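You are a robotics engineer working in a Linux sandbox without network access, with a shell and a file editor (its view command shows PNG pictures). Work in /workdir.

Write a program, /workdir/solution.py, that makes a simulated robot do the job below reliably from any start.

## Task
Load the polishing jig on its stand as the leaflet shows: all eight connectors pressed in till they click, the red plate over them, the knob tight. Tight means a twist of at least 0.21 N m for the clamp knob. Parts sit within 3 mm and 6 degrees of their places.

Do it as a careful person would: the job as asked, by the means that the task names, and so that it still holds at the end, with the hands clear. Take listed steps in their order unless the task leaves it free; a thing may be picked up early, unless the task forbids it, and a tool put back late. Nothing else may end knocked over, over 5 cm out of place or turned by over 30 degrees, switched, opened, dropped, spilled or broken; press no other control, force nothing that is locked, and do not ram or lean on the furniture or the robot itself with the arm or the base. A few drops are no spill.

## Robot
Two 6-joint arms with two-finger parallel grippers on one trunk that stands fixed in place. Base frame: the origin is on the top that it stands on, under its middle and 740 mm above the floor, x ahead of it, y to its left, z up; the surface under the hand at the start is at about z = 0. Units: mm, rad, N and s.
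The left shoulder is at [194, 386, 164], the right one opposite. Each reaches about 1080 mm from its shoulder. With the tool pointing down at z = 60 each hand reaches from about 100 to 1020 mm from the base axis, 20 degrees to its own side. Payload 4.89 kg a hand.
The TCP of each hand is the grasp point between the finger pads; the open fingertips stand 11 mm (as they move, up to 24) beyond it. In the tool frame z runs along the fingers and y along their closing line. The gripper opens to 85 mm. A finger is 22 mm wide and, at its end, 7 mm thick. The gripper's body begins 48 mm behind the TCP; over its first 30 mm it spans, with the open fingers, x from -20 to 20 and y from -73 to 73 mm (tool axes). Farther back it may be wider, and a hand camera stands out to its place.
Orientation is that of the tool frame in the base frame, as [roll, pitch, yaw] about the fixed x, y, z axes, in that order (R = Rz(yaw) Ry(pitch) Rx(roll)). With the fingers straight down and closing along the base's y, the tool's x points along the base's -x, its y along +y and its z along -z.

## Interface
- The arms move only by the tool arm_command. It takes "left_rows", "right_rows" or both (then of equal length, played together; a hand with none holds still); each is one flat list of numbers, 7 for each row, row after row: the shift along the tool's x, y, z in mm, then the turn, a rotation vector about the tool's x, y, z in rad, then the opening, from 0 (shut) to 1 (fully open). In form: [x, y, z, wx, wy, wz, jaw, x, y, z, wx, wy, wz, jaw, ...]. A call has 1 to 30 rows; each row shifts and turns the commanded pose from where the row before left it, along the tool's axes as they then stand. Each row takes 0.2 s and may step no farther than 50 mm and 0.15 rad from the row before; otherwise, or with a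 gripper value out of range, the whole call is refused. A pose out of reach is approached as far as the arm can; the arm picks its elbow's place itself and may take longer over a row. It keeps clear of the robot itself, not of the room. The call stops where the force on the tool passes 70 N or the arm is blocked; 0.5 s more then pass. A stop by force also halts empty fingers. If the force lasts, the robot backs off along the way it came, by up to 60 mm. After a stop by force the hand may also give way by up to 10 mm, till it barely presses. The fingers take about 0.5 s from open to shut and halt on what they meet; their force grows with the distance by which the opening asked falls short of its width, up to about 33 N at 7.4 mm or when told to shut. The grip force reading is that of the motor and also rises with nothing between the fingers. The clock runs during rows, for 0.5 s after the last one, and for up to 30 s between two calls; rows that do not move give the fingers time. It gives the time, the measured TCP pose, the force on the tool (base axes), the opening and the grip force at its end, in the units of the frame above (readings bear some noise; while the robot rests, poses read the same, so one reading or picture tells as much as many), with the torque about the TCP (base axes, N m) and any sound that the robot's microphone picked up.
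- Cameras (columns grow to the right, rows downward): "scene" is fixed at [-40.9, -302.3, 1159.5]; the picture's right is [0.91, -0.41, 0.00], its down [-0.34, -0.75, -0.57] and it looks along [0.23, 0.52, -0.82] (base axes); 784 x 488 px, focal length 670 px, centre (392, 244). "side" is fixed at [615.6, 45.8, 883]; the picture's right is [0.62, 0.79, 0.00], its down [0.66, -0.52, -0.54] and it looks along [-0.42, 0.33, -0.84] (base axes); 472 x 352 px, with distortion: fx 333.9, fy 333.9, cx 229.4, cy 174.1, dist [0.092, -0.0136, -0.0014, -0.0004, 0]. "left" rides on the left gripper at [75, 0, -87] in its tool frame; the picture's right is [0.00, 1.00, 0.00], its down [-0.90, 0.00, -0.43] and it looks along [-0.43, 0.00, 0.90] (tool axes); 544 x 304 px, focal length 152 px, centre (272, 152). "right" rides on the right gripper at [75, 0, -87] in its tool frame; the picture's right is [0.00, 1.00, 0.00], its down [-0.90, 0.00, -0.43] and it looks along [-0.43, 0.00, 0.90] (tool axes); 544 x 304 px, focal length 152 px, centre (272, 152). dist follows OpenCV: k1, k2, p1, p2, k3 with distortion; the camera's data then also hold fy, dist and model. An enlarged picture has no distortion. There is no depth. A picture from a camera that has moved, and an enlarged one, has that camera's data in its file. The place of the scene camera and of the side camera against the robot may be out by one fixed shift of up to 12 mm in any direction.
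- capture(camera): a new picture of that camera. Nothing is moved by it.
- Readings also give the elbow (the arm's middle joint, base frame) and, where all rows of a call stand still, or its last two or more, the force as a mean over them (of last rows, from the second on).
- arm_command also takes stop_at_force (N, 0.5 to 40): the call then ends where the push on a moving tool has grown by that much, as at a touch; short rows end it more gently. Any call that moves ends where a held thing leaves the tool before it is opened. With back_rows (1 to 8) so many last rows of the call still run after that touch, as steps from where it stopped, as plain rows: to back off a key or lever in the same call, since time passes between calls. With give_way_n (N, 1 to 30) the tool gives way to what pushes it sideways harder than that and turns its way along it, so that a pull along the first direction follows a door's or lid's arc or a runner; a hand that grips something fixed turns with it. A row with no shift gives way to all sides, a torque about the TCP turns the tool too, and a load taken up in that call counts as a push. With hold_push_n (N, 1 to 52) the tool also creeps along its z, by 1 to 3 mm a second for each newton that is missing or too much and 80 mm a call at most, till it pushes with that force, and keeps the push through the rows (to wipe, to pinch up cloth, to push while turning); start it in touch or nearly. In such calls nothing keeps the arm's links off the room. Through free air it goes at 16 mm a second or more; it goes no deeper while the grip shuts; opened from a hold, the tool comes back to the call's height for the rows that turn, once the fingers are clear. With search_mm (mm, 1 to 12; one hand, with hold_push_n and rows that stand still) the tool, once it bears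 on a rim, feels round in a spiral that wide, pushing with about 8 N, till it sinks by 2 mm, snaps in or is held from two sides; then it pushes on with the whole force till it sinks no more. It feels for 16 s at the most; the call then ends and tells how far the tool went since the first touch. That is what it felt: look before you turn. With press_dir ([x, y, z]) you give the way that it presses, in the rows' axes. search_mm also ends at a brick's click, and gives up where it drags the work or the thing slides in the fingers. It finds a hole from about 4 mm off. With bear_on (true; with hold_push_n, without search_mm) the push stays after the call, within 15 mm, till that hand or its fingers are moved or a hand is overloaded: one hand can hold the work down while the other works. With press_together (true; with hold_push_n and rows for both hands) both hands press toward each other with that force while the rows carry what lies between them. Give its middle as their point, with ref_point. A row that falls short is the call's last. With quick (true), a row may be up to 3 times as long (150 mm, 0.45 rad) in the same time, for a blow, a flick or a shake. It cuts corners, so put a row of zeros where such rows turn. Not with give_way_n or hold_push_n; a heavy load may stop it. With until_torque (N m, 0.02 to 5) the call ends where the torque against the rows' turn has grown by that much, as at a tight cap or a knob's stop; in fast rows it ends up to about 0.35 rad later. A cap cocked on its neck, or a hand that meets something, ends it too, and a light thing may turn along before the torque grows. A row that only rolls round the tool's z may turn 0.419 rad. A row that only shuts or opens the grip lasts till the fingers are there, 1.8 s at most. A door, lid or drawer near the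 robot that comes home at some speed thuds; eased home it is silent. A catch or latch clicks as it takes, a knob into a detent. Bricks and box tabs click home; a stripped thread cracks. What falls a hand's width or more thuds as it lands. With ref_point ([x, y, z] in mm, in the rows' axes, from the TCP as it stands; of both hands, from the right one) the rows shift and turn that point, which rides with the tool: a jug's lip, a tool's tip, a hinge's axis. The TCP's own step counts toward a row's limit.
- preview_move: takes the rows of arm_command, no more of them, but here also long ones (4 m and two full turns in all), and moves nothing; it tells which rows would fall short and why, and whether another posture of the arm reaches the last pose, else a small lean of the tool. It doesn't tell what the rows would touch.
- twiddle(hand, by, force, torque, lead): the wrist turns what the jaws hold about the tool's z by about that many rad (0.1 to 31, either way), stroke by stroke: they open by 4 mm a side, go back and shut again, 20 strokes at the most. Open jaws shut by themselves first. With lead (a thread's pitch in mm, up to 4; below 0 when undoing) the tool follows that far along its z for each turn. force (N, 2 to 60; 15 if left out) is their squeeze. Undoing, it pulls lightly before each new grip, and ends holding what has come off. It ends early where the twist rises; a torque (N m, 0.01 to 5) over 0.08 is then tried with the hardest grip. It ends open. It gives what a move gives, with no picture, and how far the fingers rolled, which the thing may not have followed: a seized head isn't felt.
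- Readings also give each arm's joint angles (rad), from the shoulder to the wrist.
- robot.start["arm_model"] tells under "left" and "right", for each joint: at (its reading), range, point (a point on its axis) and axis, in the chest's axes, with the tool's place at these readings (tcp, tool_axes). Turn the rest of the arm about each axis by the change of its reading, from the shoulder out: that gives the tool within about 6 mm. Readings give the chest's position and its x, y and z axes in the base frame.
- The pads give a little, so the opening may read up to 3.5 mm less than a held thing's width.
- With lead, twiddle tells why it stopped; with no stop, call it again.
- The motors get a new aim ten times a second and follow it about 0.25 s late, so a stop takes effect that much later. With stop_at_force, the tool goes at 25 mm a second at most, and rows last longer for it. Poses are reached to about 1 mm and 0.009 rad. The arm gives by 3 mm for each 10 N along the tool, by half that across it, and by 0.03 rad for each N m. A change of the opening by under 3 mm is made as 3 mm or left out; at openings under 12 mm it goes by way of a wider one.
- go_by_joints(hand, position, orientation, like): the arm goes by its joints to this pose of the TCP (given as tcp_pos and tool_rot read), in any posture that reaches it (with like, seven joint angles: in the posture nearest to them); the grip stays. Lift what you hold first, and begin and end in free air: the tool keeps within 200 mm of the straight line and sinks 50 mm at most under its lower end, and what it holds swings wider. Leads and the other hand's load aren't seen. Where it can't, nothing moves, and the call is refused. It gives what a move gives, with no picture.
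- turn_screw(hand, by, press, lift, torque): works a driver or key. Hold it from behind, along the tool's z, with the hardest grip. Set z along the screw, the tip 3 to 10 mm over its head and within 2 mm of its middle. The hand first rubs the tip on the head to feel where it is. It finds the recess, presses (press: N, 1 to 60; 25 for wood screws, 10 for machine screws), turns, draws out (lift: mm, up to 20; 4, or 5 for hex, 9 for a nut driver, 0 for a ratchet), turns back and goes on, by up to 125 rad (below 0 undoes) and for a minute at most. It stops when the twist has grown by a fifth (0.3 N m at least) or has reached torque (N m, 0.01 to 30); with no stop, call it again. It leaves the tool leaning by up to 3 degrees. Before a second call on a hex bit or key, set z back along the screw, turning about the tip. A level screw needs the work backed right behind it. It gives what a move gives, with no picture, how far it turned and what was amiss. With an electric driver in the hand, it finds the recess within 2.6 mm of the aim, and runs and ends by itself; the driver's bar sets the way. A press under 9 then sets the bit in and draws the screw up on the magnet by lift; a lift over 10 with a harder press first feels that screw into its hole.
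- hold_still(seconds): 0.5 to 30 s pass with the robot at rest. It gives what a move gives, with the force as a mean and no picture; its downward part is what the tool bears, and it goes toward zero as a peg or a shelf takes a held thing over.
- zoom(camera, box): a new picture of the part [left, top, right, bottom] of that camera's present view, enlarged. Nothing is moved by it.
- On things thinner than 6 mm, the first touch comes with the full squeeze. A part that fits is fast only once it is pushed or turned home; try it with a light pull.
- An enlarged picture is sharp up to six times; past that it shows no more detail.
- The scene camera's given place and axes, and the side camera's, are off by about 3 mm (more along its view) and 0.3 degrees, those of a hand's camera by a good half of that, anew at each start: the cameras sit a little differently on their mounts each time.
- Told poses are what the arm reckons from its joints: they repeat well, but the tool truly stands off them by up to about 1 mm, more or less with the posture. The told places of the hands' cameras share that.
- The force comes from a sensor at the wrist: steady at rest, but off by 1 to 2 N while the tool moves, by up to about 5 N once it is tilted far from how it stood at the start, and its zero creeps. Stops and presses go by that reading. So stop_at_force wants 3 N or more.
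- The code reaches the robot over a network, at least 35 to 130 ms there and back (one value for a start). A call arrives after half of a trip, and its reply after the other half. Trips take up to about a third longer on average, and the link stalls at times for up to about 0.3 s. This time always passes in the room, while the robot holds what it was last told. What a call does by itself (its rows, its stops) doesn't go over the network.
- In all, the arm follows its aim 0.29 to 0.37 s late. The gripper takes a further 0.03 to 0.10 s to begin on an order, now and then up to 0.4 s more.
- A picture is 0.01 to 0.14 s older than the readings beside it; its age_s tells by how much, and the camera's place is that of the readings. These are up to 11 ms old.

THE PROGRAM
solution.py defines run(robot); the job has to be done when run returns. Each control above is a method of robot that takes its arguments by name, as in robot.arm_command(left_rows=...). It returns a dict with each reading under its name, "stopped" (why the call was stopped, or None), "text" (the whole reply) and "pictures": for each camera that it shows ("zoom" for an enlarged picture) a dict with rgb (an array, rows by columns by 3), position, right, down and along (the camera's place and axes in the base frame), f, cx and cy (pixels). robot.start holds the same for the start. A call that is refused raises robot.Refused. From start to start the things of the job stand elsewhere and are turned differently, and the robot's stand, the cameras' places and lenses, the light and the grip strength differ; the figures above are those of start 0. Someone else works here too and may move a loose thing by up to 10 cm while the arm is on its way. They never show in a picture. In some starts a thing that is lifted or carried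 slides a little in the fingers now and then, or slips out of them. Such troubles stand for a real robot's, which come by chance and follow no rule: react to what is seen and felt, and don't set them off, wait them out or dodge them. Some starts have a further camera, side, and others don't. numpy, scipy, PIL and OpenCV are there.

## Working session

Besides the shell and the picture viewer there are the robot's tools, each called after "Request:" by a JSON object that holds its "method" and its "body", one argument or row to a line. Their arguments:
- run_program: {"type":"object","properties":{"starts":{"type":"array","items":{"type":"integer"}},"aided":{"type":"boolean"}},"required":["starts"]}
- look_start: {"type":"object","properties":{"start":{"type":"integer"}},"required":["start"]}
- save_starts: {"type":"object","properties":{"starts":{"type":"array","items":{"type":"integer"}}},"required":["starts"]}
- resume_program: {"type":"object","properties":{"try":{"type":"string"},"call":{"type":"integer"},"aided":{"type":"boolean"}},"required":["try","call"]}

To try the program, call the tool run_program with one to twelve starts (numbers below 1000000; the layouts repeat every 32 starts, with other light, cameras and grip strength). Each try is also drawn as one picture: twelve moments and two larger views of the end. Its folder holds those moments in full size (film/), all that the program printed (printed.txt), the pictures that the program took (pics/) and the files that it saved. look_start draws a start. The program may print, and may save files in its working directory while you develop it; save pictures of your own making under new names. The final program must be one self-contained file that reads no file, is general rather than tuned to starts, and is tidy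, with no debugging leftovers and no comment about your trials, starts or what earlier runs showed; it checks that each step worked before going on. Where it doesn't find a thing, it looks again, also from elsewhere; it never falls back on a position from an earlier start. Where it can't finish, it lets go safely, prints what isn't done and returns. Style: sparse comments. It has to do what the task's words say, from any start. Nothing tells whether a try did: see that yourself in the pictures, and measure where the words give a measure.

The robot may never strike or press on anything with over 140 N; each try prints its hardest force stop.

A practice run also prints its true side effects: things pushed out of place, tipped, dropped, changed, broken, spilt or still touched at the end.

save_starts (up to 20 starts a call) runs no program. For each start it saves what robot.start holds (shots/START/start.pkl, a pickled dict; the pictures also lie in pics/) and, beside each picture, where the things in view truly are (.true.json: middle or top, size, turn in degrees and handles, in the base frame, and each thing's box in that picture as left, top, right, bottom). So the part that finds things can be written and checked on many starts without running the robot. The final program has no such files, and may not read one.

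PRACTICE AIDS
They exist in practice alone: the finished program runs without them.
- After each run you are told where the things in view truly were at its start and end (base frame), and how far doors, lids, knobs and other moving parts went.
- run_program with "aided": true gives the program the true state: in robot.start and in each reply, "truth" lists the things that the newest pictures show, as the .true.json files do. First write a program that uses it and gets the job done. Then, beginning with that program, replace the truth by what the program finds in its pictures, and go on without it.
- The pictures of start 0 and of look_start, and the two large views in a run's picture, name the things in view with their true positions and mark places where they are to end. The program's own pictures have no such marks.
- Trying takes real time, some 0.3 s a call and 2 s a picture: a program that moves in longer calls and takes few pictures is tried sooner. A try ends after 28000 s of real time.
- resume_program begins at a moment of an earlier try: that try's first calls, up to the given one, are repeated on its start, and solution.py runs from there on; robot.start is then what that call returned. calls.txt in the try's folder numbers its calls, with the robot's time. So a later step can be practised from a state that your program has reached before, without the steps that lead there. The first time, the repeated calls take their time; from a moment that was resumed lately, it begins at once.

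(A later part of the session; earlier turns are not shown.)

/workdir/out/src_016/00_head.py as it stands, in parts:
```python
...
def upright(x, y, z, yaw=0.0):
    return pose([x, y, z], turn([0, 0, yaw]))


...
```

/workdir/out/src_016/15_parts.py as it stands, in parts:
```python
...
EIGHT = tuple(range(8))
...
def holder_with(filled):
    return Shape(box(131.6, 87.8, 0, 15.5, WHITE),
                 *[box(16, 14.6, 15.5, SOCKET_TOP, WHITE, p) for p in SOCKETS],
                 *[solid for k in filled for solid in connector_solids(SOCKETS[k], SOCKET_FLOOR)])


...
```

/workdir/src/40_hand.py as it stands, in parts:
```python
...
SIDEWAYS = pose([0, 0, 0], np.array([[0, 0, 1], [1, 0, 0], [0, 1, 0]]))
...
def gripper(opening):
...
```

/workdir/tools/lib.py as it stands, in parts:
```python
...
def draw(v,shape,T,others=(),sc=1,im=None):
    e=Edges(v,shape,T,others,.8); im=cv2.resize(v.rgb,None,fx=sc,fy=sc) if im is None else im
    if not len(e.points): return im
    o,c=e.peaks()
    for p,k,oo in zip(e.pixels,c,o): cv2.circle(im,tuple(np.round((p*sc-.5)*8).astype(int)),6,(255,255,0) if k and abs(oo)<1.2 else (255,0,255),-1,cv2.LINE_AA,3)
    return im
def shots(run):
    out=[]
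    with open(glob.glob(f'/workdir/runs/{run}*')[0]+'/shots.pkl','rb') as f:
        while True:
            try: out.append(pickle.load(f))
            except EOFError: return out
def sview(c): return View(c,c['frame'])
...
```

```bash
cd /workdir && for s in 3 4 7; do echo == $s; grep -B7 "SETBACK" runs/017_start$s/log.txt | cut -c1-200; grep STRAY runs/017_start$s/log.txt | cut -c1-400; done; echo == 18; grep "pressed\|SETBACK\|pushed" runs/017_start18/log.txt | head -8; grep -A12 "in hand connector" runs/017_start18/log.txt | head -24 | cut -c1-120
```

```text
== 3
. 310.0 l [315.2 282.8 58.2] f [-0.40 -0.10 -0.30] tq [0.03 -0.04 0.01] w 16.8 
. 311.1 l [315.2 282.7 58.2] f [-0.15 -0.13 -0.02] tq [0.02 -0.04 0.00] w 8.1 
. 312.1 l [315.3 282.7 58.2] f [-0.45 -0.04 -0.12] tq [0.02 -0.02 0.00] w 8.1 
  gripped 8.1 [1.9 0.0 41.6 y-179.7 t5.8]
. 313.7 l [315.1 282.8 70.5] f [-0.30 -0.20 -0.90] tq [0.05 -0.03 -0.01] w 8.1 
. 315.2 l [314.7 283.0 147.6] f [-0.40 0.00 -0.90] tq [0.03 -0.05 -0.01] w 8.1 
! 320.3 l [250.7 511.2 146.8] f [0.10 -0.40 -0.40] tq [0.07 0.03 -0.01] w 0.0 {'stopped': 'row 23 (left hand): the held thing left the tool; the commanded pose is now the measured one'}
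SETBACK load_connector the connector slipped out of the fingers
STRAY [250.5 510.7 199.2 y90.1 t5.6] [{'centre': [365.0, 501.0, 4.0], 'size': [9.0, 8.0, 55.0], 'yaw': -12.0, 'tilt': 90, 'foot_top_z': [0.0, 8.0]}, {'centre': [250.0, 430.0, 58.0], 'size': [9.0, 8.0, 55.0], 'yaw': 90.0, 'tilt': 0, 'foot_top_z': [30.0, 85.0]}, {'centre': [222.0, 499.0, 59.0], 'size': [9.0, 8.0, 55.0], 'yaw': 90.0, 'tilt': 0, 'foot_top_z': [31.0, 86.0]}, {'centre': [222.0, 442.0, 5
== 4
. 142.6 r [277.2 -378.5 147.1] f [0.19 -0.77 -0.56] tq [0.10 0.03 0.00] w 14.1 
  match holder 16 [246.0 -376.6 0.0 y114.7 t0.0] sc 0.61 n 419
. 149.4 r [342.1 -352.8 300.1] f [0.10 -1.20 -0.30] tq [0.13 -0.02 0.01] w 14.1 
. 150.5 r [342.0 -352.9 300.1] f [-0.02 -1.14 -0.27] tq [0.13 -0.04 0.02] w 14.1 
. 151.8 r [342.1 -352.9 300.1] f [-0.02 -1.17 -0.27] tq [0.08 -0.03 0.01] w 14.1 
  match holder 18 [247.4 -375.3 0.6 y114.8 t0.0] sc 0.86 n 285
FOUND holder [247.4 -375.3 0.6 y114.8 t0.0]
SETBACK load_connector the holder has moved
--
. 163.2 r [276.8 -378.2 147.5] f [-0.43 -0.55 -0.23] tq [0.03 -0.08 0.00] w 14.1 
  match holder 19 [246.0 -376.8 0.1 y114.7 t0.0] sc 0.62 n 417
. 170.2 r [341.9 -352.3 299.9] f [-0.20 -0.70 0.10] tq [0.06 -0.06 -0.02] w 14.1 
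. 171.2 r [341.9 -352.2 299.9] f [-0.28 -0.70 0.03] tq [0.06 -0.02 -0.02] w 14.1 
. 172.5 r [341.9 -352.3 299.9] f [-0.31 -0.66 0.05] tq [0.07 -0.07 -0.02] w 14.1 
  match holder 21 [247.5 -375.3 0.7 y114.7 t0.0] sc 0.85 n 290
FOUND holder [247.5 -375.3 0.7 y114.7 t0.0]
SETBACK load_connector the holder has moved
--
. 184.0 r [276.8 -378.0 147.1] f [-0.47 -0.33 -0.44] tq [0.01 -0.10 -0.01] w 14.1 
  match holder 22 [246.2 -376.8 0.1 y114.7 t0.0] sc 0.62 n 417
. 190.9 r [341.9 -352.5 300.0] f [-0.80 -0.90 -0.40] tq [0.10 -0.13 0.01] w 14.1 
. 191.9 r [341.9 -352.5 300.0] f [-0.68 -0.86 -0.24] tq [0.13 -0.08 0.02] w 14.1 
. 193.2 r [341.9 -352.5 300.0] f [-0.67 -0.85 -0.25] tq [0.13 -0.10 0.01] w 14.1 
  match holder 24 [247.4 -375.3 0.6 y114.8 t0.0] sc 0.87 n 285
FOUND holder [247.4 -375.3 0.6 y114.8 t0.0]
SETBACK load_connector the holder has moved
--
. 304.8 r [251.1 -325.5 62.1] f [0.30 -0.80 0.50] tq [0.10 0.02 0.00] w 16.8 
. 305.7 r [251.0 -324.4 57.8] f [0.70 -0.90 0.70] tq [0.11 0.06 -0.01] w 16.8 
. 306.7 r [251.0 -324.4 57.8] f [0.47 -0.80 0.91] tq [0.09 0.00 -0.02] w 8.8 
. 307.8 r [251.0 -324.4 57.8] f [0.42 -0.80 0.87] tq [0.07 0.01 -0.02] w 8.8 
  gripped 8.8 [1.8 0.0 42.1 y-89.8 t5.8]
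. 309.3 r [250.8 -324.5 69.3] f [0.20 -0.70 0.00] tq [0.07 0.01 -0.01] w 8.8 
! 310.6 r [250.9 -324.3 141.6] f [0.70 -1.30 0.00] tq [0.16 0.08 -0.03] w 0.0 {'stopped': 'row 4 (right hand): the held thing left the tool; the commanded pose is now the measured one'}
SETBACK load_connector the connector slipped out of the fingers
STRAY [250.5 -324.0 200.5 y25.1 t5.7] [{'centre': [250.0, -325.0, 44.0], 'size': [9.0, 8.0, 55.0], 'yaw': -66.0, 'tilt': 0, 'foot_top_z': [16.0, 71.0]}, {'centre': [198.0, -238.0, 58.0], 'size': [9.0, 8.0, 55.0], 'yaw': -45.0, 'tilt': 0, 'foot_top_z': [30.0, 85.0]}, {'centre': [227.0, -170.0, 58.0], 'size': [9.0, 8.0, 55.0], 'yaw': 135.0, 'tilt': 0, 'foot_top_z': [30.0, 85.0]}, {'centre': [170.0, 
== 7
. 426.0 l [329.0 390.6 148.6] f [-0.40 -0.90 -0.20] tq [0.12 -0.07 0.00] w 8.0 
. 427.1 l [329.0 390.6 148.7] f [-0.34 -0.97 -0.13] tq [0.14 -0.06 0.01] w 8.0 
  match jig 34 [300.1 420.0 22.7 y90.0 t0.0] sc 0.95 n 320
. 428.3 l [329.0 390.6 148.7] f [-0.34 -0.97 -0.15] tq [0.14 -0.06 0.01] w 8.0 
  in hand connector 35 [0.77 -0.39 0.24 0.58 -0.12 0.15] 0.69 51 true [0.80 0.11 -0.10] yaw 0 tilt 0
. 429.3 l [328.8 391.8 148.8] f [-0.10 -1.30 0.00] tq [0.18 -0.04 0.02] w 8.0 
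! 431.1 l [329.1 392.1 117.4] f [-0.50 -0.80 0.10] tq [0.13 -0.05 0.04] w 0.0 {'stopped': 'row 7 (left hand): the held thing left the tool; the commanded pose is now the measured one'}
SETBACK load_connector the connector slipped out of the fingers
== 18
  pressed 0.0 0.0 left [0.51 -0.49 0.33] []
  pressed 0.0 0.0 left [0.30 0.09 6.68] []
  pressed 0.0 0.0 left [0.07 -0.31 7.02] []
  pressed 0.9 0.0 left [-0.08 0.19 9.43] []
  pressed 0.45 0.78 left [0.36 0.21 9.63] []
  pressed -0.45 0.78 left [0.12 -0.09 9.44] []
  pressed -0.9 0.0 left [0.28 -0.22 7.14] []
  pressed -0.45 -0.78 left [-0.06 0.06 7.31] []
  in hand connector 14 [0.16 0.05 -0.04 -0.18 0.99 -0.00] 0.86 51 true [-0.77 -0.47 0.26] yaw -0 tilt 0
. 120.4 r [259.5 -79.6 145.8] f [0.50 -0.80 -0.30] tq [0.14 0.04 -0.01] w 8.8 
. 123.8 r [259.4 -79.9 83.4] f [-0.20 0.10 0.10] tq [0.00 -0.03 -0.01] w 8.8 
. 124.7 r [259.5 -79.8 82.2] f [0.00 -0.40 0.00] tq [0.07 -0.01 -0.02] w 8.8 
. 125.7 r [259.4 -79.8 81.2] f [0.20 0.00 0.30] tq [0.00 0.02 -0.01] w 8.8 
. 126.6 r [259.4 -79.9 80.5] f [0.30 -0.10 0.50] tq [0.02 0.00 -0.01] w 8.8 
. 127.5 r [259.2 -79.9 79.8] f [0.00 -0.30 1.10] tq [0.02 -0.01 -0.02] w 8.8 
. 128.4 r [259.2 -79.9 79.8] f [-0.10 -0.30 1.00] tq [0.03 -0.03 -0.01] w 8.8 
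. 129.3 r [259.5 -79.8 79.2] f [-0.20 0.00 1.70] tq [-0.01 -0.03 -0.01] w 8.8 
. 130.2 r [259.5 -79.8 79.2] f [0.00 0.00 1.60] tq [-0.01 -0.02 -0.01] w 8.8 
. 131.4 r [259.5 -79.8 78.8] f [0.10 0.00 2.00] tq [-0.01 0.01 0.00] w 8.8 
. 132.3 r [259.5 -79.8 78.8] f [0.00 -0.40 2.10] tq [0.05 -0.01 -0.01] w 8.8 
. 133.2 r [259.5 -80.0 78.5] f [-0.20 -0.10 2.50] tq [0.00 -0.03 -0.01] w 8.8 
--
  in hand connector 15 [0.14 0.01 -0.14 -0.14 0.98 0.00] 0.82 57 true [-0.88 0.09 0.15] yaw -0 tilt 0
. 139.2 r [259.3 -79.9 86.6] f [0.40 0.00 -0.80] tq [0.01 0.03 -0.02] w 8.8 
. 140.1 r [259.4 -79.7 84.3] f [0.50 0.30 -0.40] tq [-0.05 0.05 0.00] w 8.8 
. 141.0 r [259.3 -80.5 83.4] f [0.60 0.20 -0.20] tq [-0.01 0.05 -0.01] w 8.8 
. 141.9 r [259.3 -80.4 82.2] f [0.60 0.20 -0.20] tq [-0.02 0.07 -0.01] w 8.8 
. 142.8 r [259.3 -80.4 82.2] f [0.50 0.10 -0.10] tq [0.01 0.03 -0.01] w 8.8 
. 143.7 r [259.3 -80.6 81.0] f [0.10 0.00 -0.60] tq [0.01 0.00 -0.01] w 8.8 
. 144.6 r [259.4 -80.3 80.2] f [0.60 0.50 0.10] tq [0.02 -0.01 0.01] w 8.8 
. 145.6 r [259.5 -80.4 79.6] f [0.20 0.50 1.00] tq [-0.03 0.00 0.01] w 8.8 
. 146.7 r [259.5 -80.4 79.6] f [0.40 0.30 1.20] tq [-0.01 0.04 0.00] w 8.8 
```

```bash
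cd /workdir && cat runs/01[567]_*/log.txt | grep "match holder" | awk '{print int($(NF-2)*20)/20}' | sort -n | uniq -c | tr '\n' ';'; echo; cat runs/01[567]_*/log.txt | grep "match jig" | awk '{print int($(NF-2)*20)/20}' | sort -n | uniq -c | tr '\n' ';'; echo; grep "match holder\|STRAY" runs/017_start1/log.txt | cut -c1-90 | tail -8; python3 - <<'E'
import sys; sys.path.insert(0,'/workdir/tools')
from lib import *
ims=[]
for run,n,T,fill in (('017_start4',16,upright(246.0,-376.6,0,np.radians(114.7)),EIGHT),):
    c=shots(run)[n]; v=sview(c); v.blind=[(gripper(round(c['w'])),c['tcp']@SIDEWAYS)]
    print(v.rgb.shape); ims.append(draw(v,holder_with(fill),T))
cv2.imwrite('out/v.png',np.hstack(ims)[...,::-1])
E
```

```text
      1 0.55;     12 0.6;     11 0.65;     31 0.7;     25 0.75;     32 0.8;     63 0.85;     26 0.9;      7 0.95;
      4 0.15;      2 0.2;      1 0.5;      4 0.75;     18 0.8;     29 0.85;     60 0.9;     83 0.95;     45 1;
  match holder 16 [274.6 -297.1 0.2 y82.0 t0.0] sc 0.77 n 504
STRAY [280.4 -182.6 106.2 y88.9 t0.1] [{'centre': [271.0, -179.0, 8.0], 'size': [9.0, 8.0,
  match holder 21 [274.3 -297.2 -0.3 y82.0 t0.0] sc 0.75 n 460
STRAY [264.1 -94.4 106.0 y90.0 t0.0] [{'centre': [206.0, -107.0, 4.0], 'size': [9.0, 8.0, 
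  match holder 26 [274.6 -297.1 -0.7 y82.1 t0.0] sc 0.64 n 408
  match holder 28 [273.9 -296.9 0.7 y82.1 t0.0] sc 0.87 n 183
  match holder 29 [274.7 -297.2 -0.3 y82.0 t0.0] sc 0.65 n 411
  match holder 31 [273.7 -297.0 0.7 y82.1 t0.0] sc 0.88 n 185
(304, 544, 3)
```

View /workdir/out/v.png

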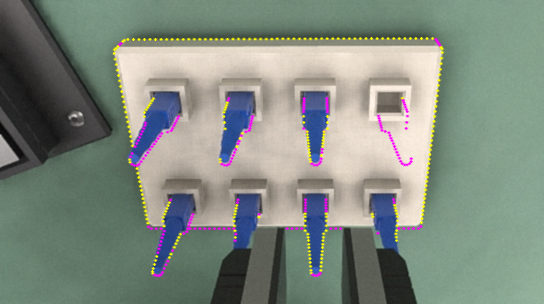

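```bash
cd /workdir && wc -l src/*.py && cat build.sh && cat src/00_head.py src/10_shapes.py src/15_parts.py
```

```text
   76 src/00_head.py
   83 src/10_shapes.py
   43 src/15_parts.py
  165 src/20_fit.py
  121 src/30_find.py
  333 src/40_hand.py
   91 src/50_plan.py
  179 src/60_bench.py
    0 src/65_stray.py
  349 src/70_job.py
 1440 total
#!/bin/bash
# build.sh [final]
cd /workdir
if [ "$1" = final ]; then cat src/*.py | grep -v '# dbg$' > solution.py; else cat src/*.py tools/dbg.py $1 > solution.py; fi
python3 -m py_compile solution.py
"""Loads the polishing jig: jig on its stand, eight connectors, the red plate, the knob."""
from dataclasses import dataclass
from functools import cached_property, lru_cache
from itertools import product

import cv2
import numpy as np
from scipy.ndimage import distance_transform_edt
from scipy.spatial.transform import Rotation

PI = np.pi
inv, norm = np.linalg.inv, np.linalg.norm


def wrap(angle, period=2 * PI):
    return (angle + period / 2) % period - period / 2


def turn(vector):
    return Rotation.from_rotvec(vector).as_matrix()


def pose(position, rotation=np.eye(3)):
    T = np.eye(4)
    T[:3, :3], T[:3, 3] = rotation, position
    return T


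def upright(x, y, z, yaw=0.0):
    return pose([x, y, z], turn([0, 0, yaw]))


def downward(x, y, z, yaw, lean=0.0):
    """A tool pose with the fingers down, then leant about their closing line, camera side up."""
    return pose([x, y, z], turn([0, 0, yaw]) @ turn([PI, 0, 0]) @ turn([0, lean, 0]))


def angles_of(tool):
    return np.arctan2(tool[0, 1], -tool[1, 1]), np.arctan2(tool[2, 0], -tool[2, 2])


def apply(T, points):
    return np.asarray(points, float) @ T[:3, :3].T + T[:3, 3]


def yaw_of(T):
    return np.arctan2(T[1, 0], T[0, 0])


def tilt_of(T):
    return np.arccos(min(1.0, abs(T[2, 2])))


def nudged(T, step):
    """T shifted by step[:3] and turned about its own origin by step[3:], in the outer axes."""
    return pose(T[:3, 3] + step[:3], turn(step[3:]) @ T[:3, :3])


def shifted(T, x=0.0, y=0.0, z=0.0):
    return pose(T[:3, 3] + [x, y, z], T[:3, :3])


def step_between(A, B):
    return np.r_[B[:3, 3] - A[:3, 3], Rotation.from_matrix(B[:3, :3] @ A[:3, :3].T).as_rotvec()]


def gap(A, B):
    return norm(A[:2, 3] - B[:2, 3])


class Failed(Exception):
    pass


class Setback(Failed):
    """Something went wrong that another try may mend."""


# ---------------------------------------------------------------- shapes

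MAT, DARK, METAL, WHITE, RED, BLUE, BLACK, UNKNOWN, HOLE = range(9)
COLOURS = np.array([[115, 160, 135], [55, 55, 60], [150, 150, 150], [210, 210, 205],
                    [190, 45, 40], [40, 75, 170], [10, 10, 10], [0, 0, 0]], float)


def box(sx, sy, z0, z1, colour, at=(0, 0)):
    ring = np.array([[1, 1], [-1, 1], [-1, -1], [1, -1]]) * [sx / 2, sy / 2] + at
    return np.c_[ring, np.full(4, z0)], np.c_[ring, np.full(4, z1)], colour


def rod(diameter, z0, z1, colour, at=(0, 0), top=None):
    n = 12 if diameter < 12 else 24 if diameter < 50 else 48
    angles = np.arange(n) * 2 * PI / n
    ring = np.c_[np.cos(angles), np.sin(angles)] / (1 + np.cos(PI / n))
    return (np.c_[ring * diameter + at, np.full(n, z0)],
            np.c_[ring * (top or diameter) + at, np.full(n, z1)], colour)


def spread(ends, spacing):
    along = ends[:, 1] - ends[:, 0]
    length = norm(along, axis=1)
    count = np.maximum(1, np.round(length / spacing)).astype(int)
    edge = np.repeat(np.arange(len(ends)), count)
    share = np.concatenate([(np.arange(n) + 0.5) / n for n in count])
    return ends[edge, 0] + along[edge] * share[:, None], (along / length[:, None])[edge]


class Shape:
    """Convex solids of one colour each; those coloured HOLE are cut out of the others."""

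    def __init__(self, *solids):
        normals, offsets, self.first, ends, faces, rims = [], [], [], [], [], []
        for low, high, colour in solids:
            n, k = len(low), len(normals)
            self.first.append(k)
            sides = np.cross(np.roll(low, -1, 0) - low, high - low)
            sides /= norm(sides, axis=1)[:, None]
            normals += [*sides, [0, 0, -1], [0, 0, 1]]
            offsets += [*(sides * low).sum(1), -low[0, 2], high[0, 2]]
            for i in range(n):
                j = (i + 1) % n
                ends += [(low[i], low[j]), (high[i], high[j]), (low[j], high[j])]
                faces += [(k + i, k + n), (k + i, k + n + 1), (k + i, k + j)]
                rims += [colour == HOLE] * 3
        self.normals, self.offsets = np.array(normals, float), np.array(offsets, float)
        self.ends, self.faces, self.rims = np.array(ends), np.array(faces), np.array(rims)
        self.colours = np.array([s[2] for s in solids])
        self.corners = self.ends[:, 0]

    @cached_property
    def skeleton(self):
        """Points along the edges, about 2 mm apart."""
        points = spread(self.ends[~self.rims], 2)[0]
        return points[np.unique(np.rint(points / 1.5), axis=0, return_index=True)[1]]

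    def distance(self, points):
        """How near the nearest of the points comes; below 0 inside."""
        outside = np.maximum.reduceat(self.normals @ points.T - self.offsets[:, None], self.first)
        return outside[self.colours != HOLE].min(initial=np.inf)

    def cast(self, eye, rays):
        """Depth and colour of the first surface along each ray."""
        slope = rays @ self.normals.T + 1e-12
        depth = (self.offsets - self.normals @ eye) / slope
        enter = np.maximum.reduceat(np.where(slope < 0, depth, -np.inf), self.first, axis=1)
        leave = np.minimum.reduceat(np.where(slope > 0, depth, np.inf), self.first, axis=1)
        solid = self.colours != HOLE
        start = enter[:, solid]
        for h in np.flatnonzero(~solid):
            inside = (enter[:, [h]] <= start + 1e-3) & (start < leave[:, [h]])
            start = np.where(inside, leave[:, [h]], start)
        start = np.where((start < leave[:, solid] - 1e-3) & (start > 0), start, np.inf)
        return start.min(1), self.colours[solid][start.argmin(1)]

    def outline(self, eye, spacing):
        """Points on the edges that may bound a colour as seen from eye, with their directions."""
        facing = self.normals @ eye > self.offsets
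        turning = facing[self.faces[:, 0]] != facing[self.faces[:, 1]]
        return spread(self.ends[turning | self.rims], spacing)


# ---------------------------------------------------------------- the parts

EIGHT = tuple(range(8))
PORTS = [(40 * np.cos(k * PI / 4), 40 * np.sin(k * PI / 4)) for k in EIGHT]
SOCKETS = [(x, y) for y in (24, -24) for x in (-45, -15, 15, 45)]
STAND_FLOOR, STAND_TOP = 22.0, 30.3
PORT_FLOOR, PORT_TOP, POST_TOP, STUD_TOP = 8.0, 18.0, 33.0, 69.0
SOCKET_FLOOR, SOCKET_TOP = 16.0, 25.0
FERRULE, BODY, CONNECTOR_LENGTH = 2.8, 25.0, 55.0
HUB_TOP, KNOB_TOP, PITCH = 22.0, 20.3, 1.25


def connector_solids(at=(0, 0), z=0.0):
    return [box(9, 7.7, z + FERRULE, z + BODY, BLUE, at),
            rod(7.1, z + BODY, z + CONNECTOR_LENGTH, BLUE, at, top=3.5)]


@lru_cache
def jig_with(filled):
    # The jig's polished sides mirror the mat, so only its top face makes an outline.
    return Shape(box(120, 104, 7.5, PORT_FLOOR, METAL), rod(18, PORT_FLOOR, POST_TOP, METAL),
                 rod(8, POST_TOP, STUD_TOP, METAL),
                 *[box(15.4, 14.4, PORT_FLOOR, PORT_TOP, DARK, p) for p in PORTS],
                 *[box(9.4, 8.4, PORT_FLOOR, PORT_TOP, HOLE, PORTS[k]) for k in EIGHT if k not in filled],
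                 *[solid for k in filled for solid in connector_solids(PORTS[k], PORT_FLOOR)])


@lru_cache
def holder_with(filled):
    return Shape(box(131.6, 87.8, 0, 15.5, WHITE),
                 *[box(16, 14.6, 15.5, SOCKET_TOP, WHITE, p) for p in SOCKETS],
                 *[solid for k in filled for solid in connector_solids(SOCKETS[k], SOCKET_FLOOR)])


STAND = Shape(box(175.3, 126.6, 0, 6, DARK), box(131.4, 115.6, 6, STAND_TOP, DARK),
              box(121.2, 105.2, STAND_FLOOR, STAND_TOP, HOLE))
PLATE = Shape(rod(102, 0, 4.2, RED), rod(28, 4.2, HUB_TOP, RED),
              *[rod(9.8, 0, 4.2, HOLE, p) for p in PORTS])
KNOB = Shape(rod(30.4, 6.7, KNOB_TOP, DARK), rod(20, 0, 6.7, DARK),
             rod(10.2, KNOB_TOP - 0.1, KNOB_TOP + 0.02, BLACK))
CONNECTOR = Shape(*connector_solids())
```

```bash
cd /workdir && cat src/20_fit.py src/30_find.py
```

```text
# ---------------------------------------------------------------- pictures

class View:
    """A picture with its camera; blind lists the (shape, pose) that hide parts of it."""

    def __init__(self, picture, frame=None, blind=()):
        self.rgb, self.blind = picture["rgb"], list(blind)
        self.f, self.centre = picture["f"], np.array([picture["cx"], picture["cy"]])
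        self.frame = told_frame(picture) if frame is None else frame
        self.size = np.array(self.rgb.shape[1::-1])
        self.smooth = cv2.GaussianBlur(self.rgb.astype(np.float32), (0, 0), 0.8)

    @cached_property
    def maps(self):
        return colour_maps(self.rgb)

    @property
    def eye(self):
        return self.frame[:3, 3]

    def project(self, points):
        local = apply(inv(self.frame), points)
        return self.centre + self.f * local[..., :2] / np.maximum(local[..., 2:], 1e-3)

    def rays(self, pixels):
        local = np.c_[(pixels - self.centre) / self.f, np.ones(len(pixels))]
        return local @ self.frame[:3, :3].T

    def shows(self, pixels, margin=0):
        return ((pixels > margin) & (pixels < self.size - margin)).all(-1)

    def sample(self, pixels, image=None):
        grid = np.clip(pixels - 0.5, -9, 9999).astype(np.float32)
        return cv2.remap(self.smooth if image is None else image, grid[..., 0], grid[..., 1],
                         cv2.INTER_LINEAR, borderMode=cv2.BORDER_REPLICATE)

    def expected(self, pixels, things):
        """The colour that things, standing on the mat, would give at each pixel."""
        rays = self.rays(pixels)
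        nearest, seen = np.full(len(rays), np.inf), np.full(len(rays), MAT)
        for shape, T in [*things, *self.blind]:
            depth, colour = shape.cast(apply(inv(T), self.eye), rays @ T[:3, :3])
            seen = np.where(depth < nearest, colour, seen)
            nearest = np.minimum(depth, nearest)
        return seen, nearest


def told_frame(picture):
    axes = np.c_[picture["right"], picture["down"], picture["along"]]
    return pose(picture["position"], Rotation.from_matrix(axes).as_matrix())


STEP = 0.5


class Edges:
    """Where a shape should show colour borders in a view, and the picture's contrast across them."""

    def __init__(self, view, shape, T, others, reach):
        scale = view.f / apply(inv(view.frame), T[:3, 3])[2]
        points, along = shape.outline(apply(inv(T), view.eye), 5 / scale)
        pixels = view.project(apply(T, points))
        tangent = view.project(apply(T, points + 0.1 * along)) - pixels
        stretch = norm(tangent, axis=1)
        normal = tangent[:, ::-1] * [1, -1] / (stretch[:, None] + 1e-9)
        keep = view.shows(pixels, 4) & (stretch > 0.02 * scale)
        points, pixels, normal = points[keep], pixels[keep], normal[keep]

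        across = np.array([-2, -0.1, 0.1, 2])[:, None, None]
        seen, depth = view.expected((pixels + across * normal).reshape(-1, 2), [(shape, T), *others])
        seen, depth = seen.reshape(4, -1), depth.reshape(4, -1)
        own = apply(inv(view.frame), apply(T, points))[:, 2]
        keep = ((seen[0] == seen[1]) & (seen[2] == seen[3]) & (seen[1] != seen[2])
                & (seen != UNKNOWN).all(0) & (depth[1:3].min(0) > own - 1.5))
        self.view, self.points, self.normal = view, points[keep], normal[keep]
        self.pixels, self.sides = pixels[keep], seen[1:3, keep].T

        change = COLOURS[self.sides[:, 1]] - COLOURS[self.sides[:, 0]]
        black = (self.sides == DARK).any(1, keepdims=True)
        weight = change - np.where(black, 0.5, 0.85) * change.mean(1, keepdims=True)
        weight /= (weight * change).sum(1, keepdims=True)
        self.half = int(max(3, reach * scale) / STEP)
        offsets = np.arange(-self.half - 2, self.half + 3) * STEP
        grid = self.pixels[:, None] + offsets[:, None] * self.normal[:, None]
        aside = self.normal[:, None, ::-1] * [1, -1]
        self.contrast = np.zeros((len(grid), 2 * self.half + 1))
        self.brighter = np.zeros(len(grid))
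        if len(grid):
            colour = sum(view.sample(grid + k * aside) for k in (-1.5, 0, 1.5)) / 3
            rise = colour[:, 4:] - colour[:, :-4]
            self.contrast = np.einsum("nkc,nc->nk", rise, weight)
            self.brighter = np.tanh(rise[:, self.half].mean(1) / 10)

    def shift(self, T):
        return ((self.view.project(apply(T, self.points)) - self.pixels) * self.normal).sum(1)

    def slopes(self, T, axes):
        steps = np.diag([0.1] * 3 + [1e-3] * 3)[axes]
        return np.stack([self.shift(nudged(T, s)) / s.sum() for s in steps], 1)

    def peaks(self):
        """The offset in pixels of the strongest border across each point, and whether it is clear."""
        n = np.arange(len(self.contrast))
        best = self.contrast[:, 1:-1].argmax(1) + 1
        a, b, c = (self.contrast[n, best + k] for k in (-1, 0, 1))
        fine = np.clip(0.5 * (a - c) / np.minimum(a - 2 * b + c, -1e-9), -1, 1)
        return (best + fine - self.half) * STEP, (b > 0.07) & (b >= a) & (b >= c)


@dataclass
class Fit:
    T: np.ndarray
    score: float
    count: int


def fit(views, shape, T, others=(), reach=5.0, swing=0.1, loose=(3, 3, 1, 0, 0, 0.3)):
    """Moves a shape onto its edges in the views, searching reach mm and swing rad round T.

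    loose gives how far each of the six ways to move is to be expected (0: not at all);
    score is the share of the shape's edges that were found in the end.
    """
    loose = np.array(loose, float)
    if reach:
        T = coarse_fit(views, shape, T, others, reach, swing)
    start, axes = T, np.flatnonzero(loose)
    score, count = 0.0, 0
    for width in (2.0, 1.2, 0.8, 0.6):
        edges = [Edges(view, shape, T, others, 0.8) for view in views]
        count = sum(len(e.points) for e in edges)
        if count < 12:
            return Fit(T, 0.0, count)
        offset, clear = (np.concatenate(x) for x in zip(*(e.peaks() for e in edges)))
        # The last unknown is how far bright areas bleed into dark ones.
        slopes = np.vstack([np.c_[e.slopes(T, axes), e.brighter] for e in edges])
        moved = step_between(start, T)
        prior = np.diag(1 / np.r_[loose[axes], 0.3] ** 2)
        step = np.zeros(len(axes) + 1)
        for _ in range(5):
            weight = clear / (1 + ((offset - slopes @ step) / width) ** 2) ** 2
            step = np.linalg.solve(slopes.T * weight @ slopes + prior,
                                   slopes.T * weight @ offset - prior @ np.r_[moved[axes], 0])
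        T = nudged(T, np.eye(6)[:, axes] @ step[:-1])
        score = np.mean(clear & (np.abs(offset - slopes @ step) < 1.2))
    return Fit(T, float(score), count)


def coarse_fit(views, shape, T, others, reach, swing):
    """The shift in x and y and the turn about z, on a grid, that put the most edges on borders."""
    radius = np.abs(shape.corners[:, :2]).max()
    shifts = np.linspace(-reach, reach, 21)
    swings = np.linspace(-swing, swing, 2 * int(min(7, swing * radius / 0.7)) + 1)
    swings -= swings.mean()
    grid = np.stack(np.meshgrid(shifts, shifts, swings), -1).reshape(-1, 3)
    votes = -1e-3 * np.abs(grid).sum(1)
    for view in views:
        edges = Edges(view, shape, T, others, 1.5 * reach + swing * radius)
        if len(edges.points):
            strength = cv2.blur(np.clip(edges.contrast, 0, 0.25), (5, 1))
            index = np.rint(edges.slopes(T, [0, 1, 5]) @ grid.T / STEP).astype(int) + edges.half
            votes += np.take_along_axis(strength, np.clip(index, 0, 2 * edges.half), 1).sum(0)
    dx, dy, dyaw = grid[votes.argmax()]
    return nudged(T, np.array([dx, dy, 0, 0, 0, dyaw]))


# ---------------------------------------------------------------- spotting parts from afar

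def ramp(x, low, high):
    return np.clip((x - low) / (high - low), 0, 1)


def colour_maps(rgb):
    """How much each pixel looks like each material, with the mat as the reference for the light."""
    image = cv2.GaussianBlur(rgb.astype(np.float32), (0, 0), 0.6) + 4
    r, g, b = cv2.split(image)
    green = (g > 1.15 * r) & (g < 2.2 * r) & (g > 0.95 * b) & (g > 70)
    usual = np.median(image[green], 0) if green.mean() > 0.01 else COLOURS[MAT]
    small = cv2.resize(np.dstack([image, np.ones_like(g)]) * green[..., None], None,
                       fx=1 / 8, fy=1 / 8, interpolation=cv2.INTER_AREA)
    small = cv2.GaussianBlur(small, (0, 0), 7)
    local = (small[..., :3] + 0.02 * usual) / (small[..., 3:] + 0.02)
    image = image / cv2.resize(local, g.shape[::-1]) * COLOURS[MAT]
    r, g, b = np.moveaxis(np.log(image), 2, 0)
    light = image.mean(2) / COLOURS[MAT].mean()
    red = ramp(r - g, 0.25, 0.6)
    blue = ramp(b - g, 0.15, 0.4) * ramp(b - r, 0.4, 0.7)
    mat = ramp(g - r, 0.1, 0.22) * ramp(g - b, -0.03, 0.06) * ramp(light, 0.4, 0.55)
    grey = np.clip(1 - red - blue - mat, 0, 1)
    maps = dict(mat=mat, red=red, blue=blue, grey=grey, dark=grey * ramp(-light, -1.0, -0.7),
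                pale=grey * ramp(light, 0.7, 1.0), shade=np.log(light))
    return {name: m.astype(np.float32) for name, m in maps.items()}


def circle(radius, n=16, phase=0.0):
    angles = np.arange(n) * 2 * PI / n + phase
    return radius * np.c_[np.cos(angles), np.sin(angles)]


def patch(sx, sy, n=7):
    x, y = np.meshgrid(np.linspace(-sx / 2, sx / 2, n), np.linspace(-sy / 2, sy / 2, n))
    return np.c_[x.ravel(), y.ravel()]


def border(sx, sy, n=9):
    points = patch(sx, sy, n)
    return points[(np.abs(points) > [sx / 2 - 0.01, sy / 2 - 0.01]).any(1)]


@dataclass
class Part:
    """clues: (map, height, points that should have it, points that shouldn't, worst, best)."""
    name: str
    shape: Shape
    radius: float
    period: float
    yaws: int
    clues: list


NOWHERE = np.zeros((0, 2))
AROUND_PORTS = np.vstack([p + border(11, 10, 3) for p in np.array(PORTS)])
PARTS = {part.name: part for part in [
    Part("stand", STAND, 108, PI, 24, [
        ("dark", 15, patch(160, 110), NOWHERE, 0.4, 0.95),
        ("dark", 12, border(164, 114), border(192, 144), 0.2, 0.9),
        ("mat", 10, border(204, 156), NOWHERE, 0.0, 0.7)]),
    Part("jig", jig_with(()), 80, PI, 24, [
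        ("grey", 8, patch(108, 92), NOWHERE, 0.5, 0.9),
        ("mat", 8, border(132, 116), border(110, 94), 0.1, 0.9),
        ("shade", 14, np.vstack([circle(42, 8, PI / 8), circle(22, 8)]), AROUND_PORTS, 0.03, 0.4)]),
    Part("holder", holder_with(EIGHT), 80, PI, 24, [
        ("pale", 15, np.vstack([patch(120, 8), border(122, 78)]), NOWHERE, 0.2, 0.7),
        ("blue", 36, np.array(SOCKETS), NOWHERE, 0.05, 0.6),
        ("mat", 10, border(150, 106), border(122, 78), 0.1, 0.8)]),
    Part("plate", PLATE, 52, PI / 4, 1, [
        ("red", 4, np.vstack([circle(15), circle(30), circle(46)]), circle(58), 0.4, 0.9),
        ("mat", 2, circle(64), NOWHERE, 0.0, 0.7)]),
    Part("knob", KNOB, 16, 2 * PI, 1, [
        ("dark", 14, np.vstack([circle(5, 6), circle(11)]), NOWHERE, 0.5, 0.95),
        ("shade", 12, circle(23), circle(9), 0.2, 0.8),
        ("mat", 12, circle(26), NOWHERE, 0.1, 0.8)])]}
CELL = 2.5


def plan_grid(low, high, cell):
    xs, ys = (np.arange(a, b, cell) for a, b in zip(low, high))
    return np.stack(np.meshgrid(xs, ys), -1)


def flatten(view, image, grid, z):
    """An image of the view, laid on the level plane at height z; also where the view covers it."""
    pixels = view.project(np.dstack([grid, np.full(grid.shape[:2], z)]))
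    return view.sample(pixels, image), view.shows(pixels)


def stencil(plus, minus, yaw):
    half = int(norm(np.vstack([plus, minus]), axis=1).max() / CELL) + 1
    kernel = np.zeros((2 * half + 1,) * 2, np.float32)
    for points, sign in ((plus, 1), (minus, -1)):
        i, j = (np.rint(points @ turn([0, 0, yaw])[:2, :2].T / CELL).astype(int) + half).T
        np.add.at(kernel, (j, i), sign / max(1, len(points)))
    return kernel


def spot(view, part, low, high, most=3):
    """The likeliest places (score, pose) of a part on the bench between two corners."""
    grid = plan_grid(np.array(low) - part.radius, np.array(high) + part.radius, CELL)
    layers = []
    for name, z, *rest in part.clues:
        layer, covered = flatten(view, view.maps[name], grid, z)
        layers.append((layer * covered, *rest))
    yaws = np.arange(part.yaws) * part.period / part.yaws
    scores = np.ones((len(yaws), *grid.shape[:2]), np.float32)
    for score, yaw in zip(scores, yaws):
        for layer, plus, minus, worst, best in layers:
            value = cv2.filter2D(layer, -1, stencil(plus, minus, yaw), borderType=cv2.BORDER_CONSTANT)
            score *= ramp(value, worst, best) + 0.1 * ramp(value, best, 2 * best - worst)
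    top = scores.max(0) * ((grid >= low) & (grid <= high)).all(2)
    found = []
    while len(found) < most and top.max() > 0.03:
        j, i = np.unravel_index(top.argmax(), top.shape)
        found.append((float(top[j, i]), upright(*grid[j, i], 0, yaws[scores[:, j, i].argmax()])))
        top[norm(grid - grid[j, i], axis=2) < max(40, part.radius)] = 0
    return found
```

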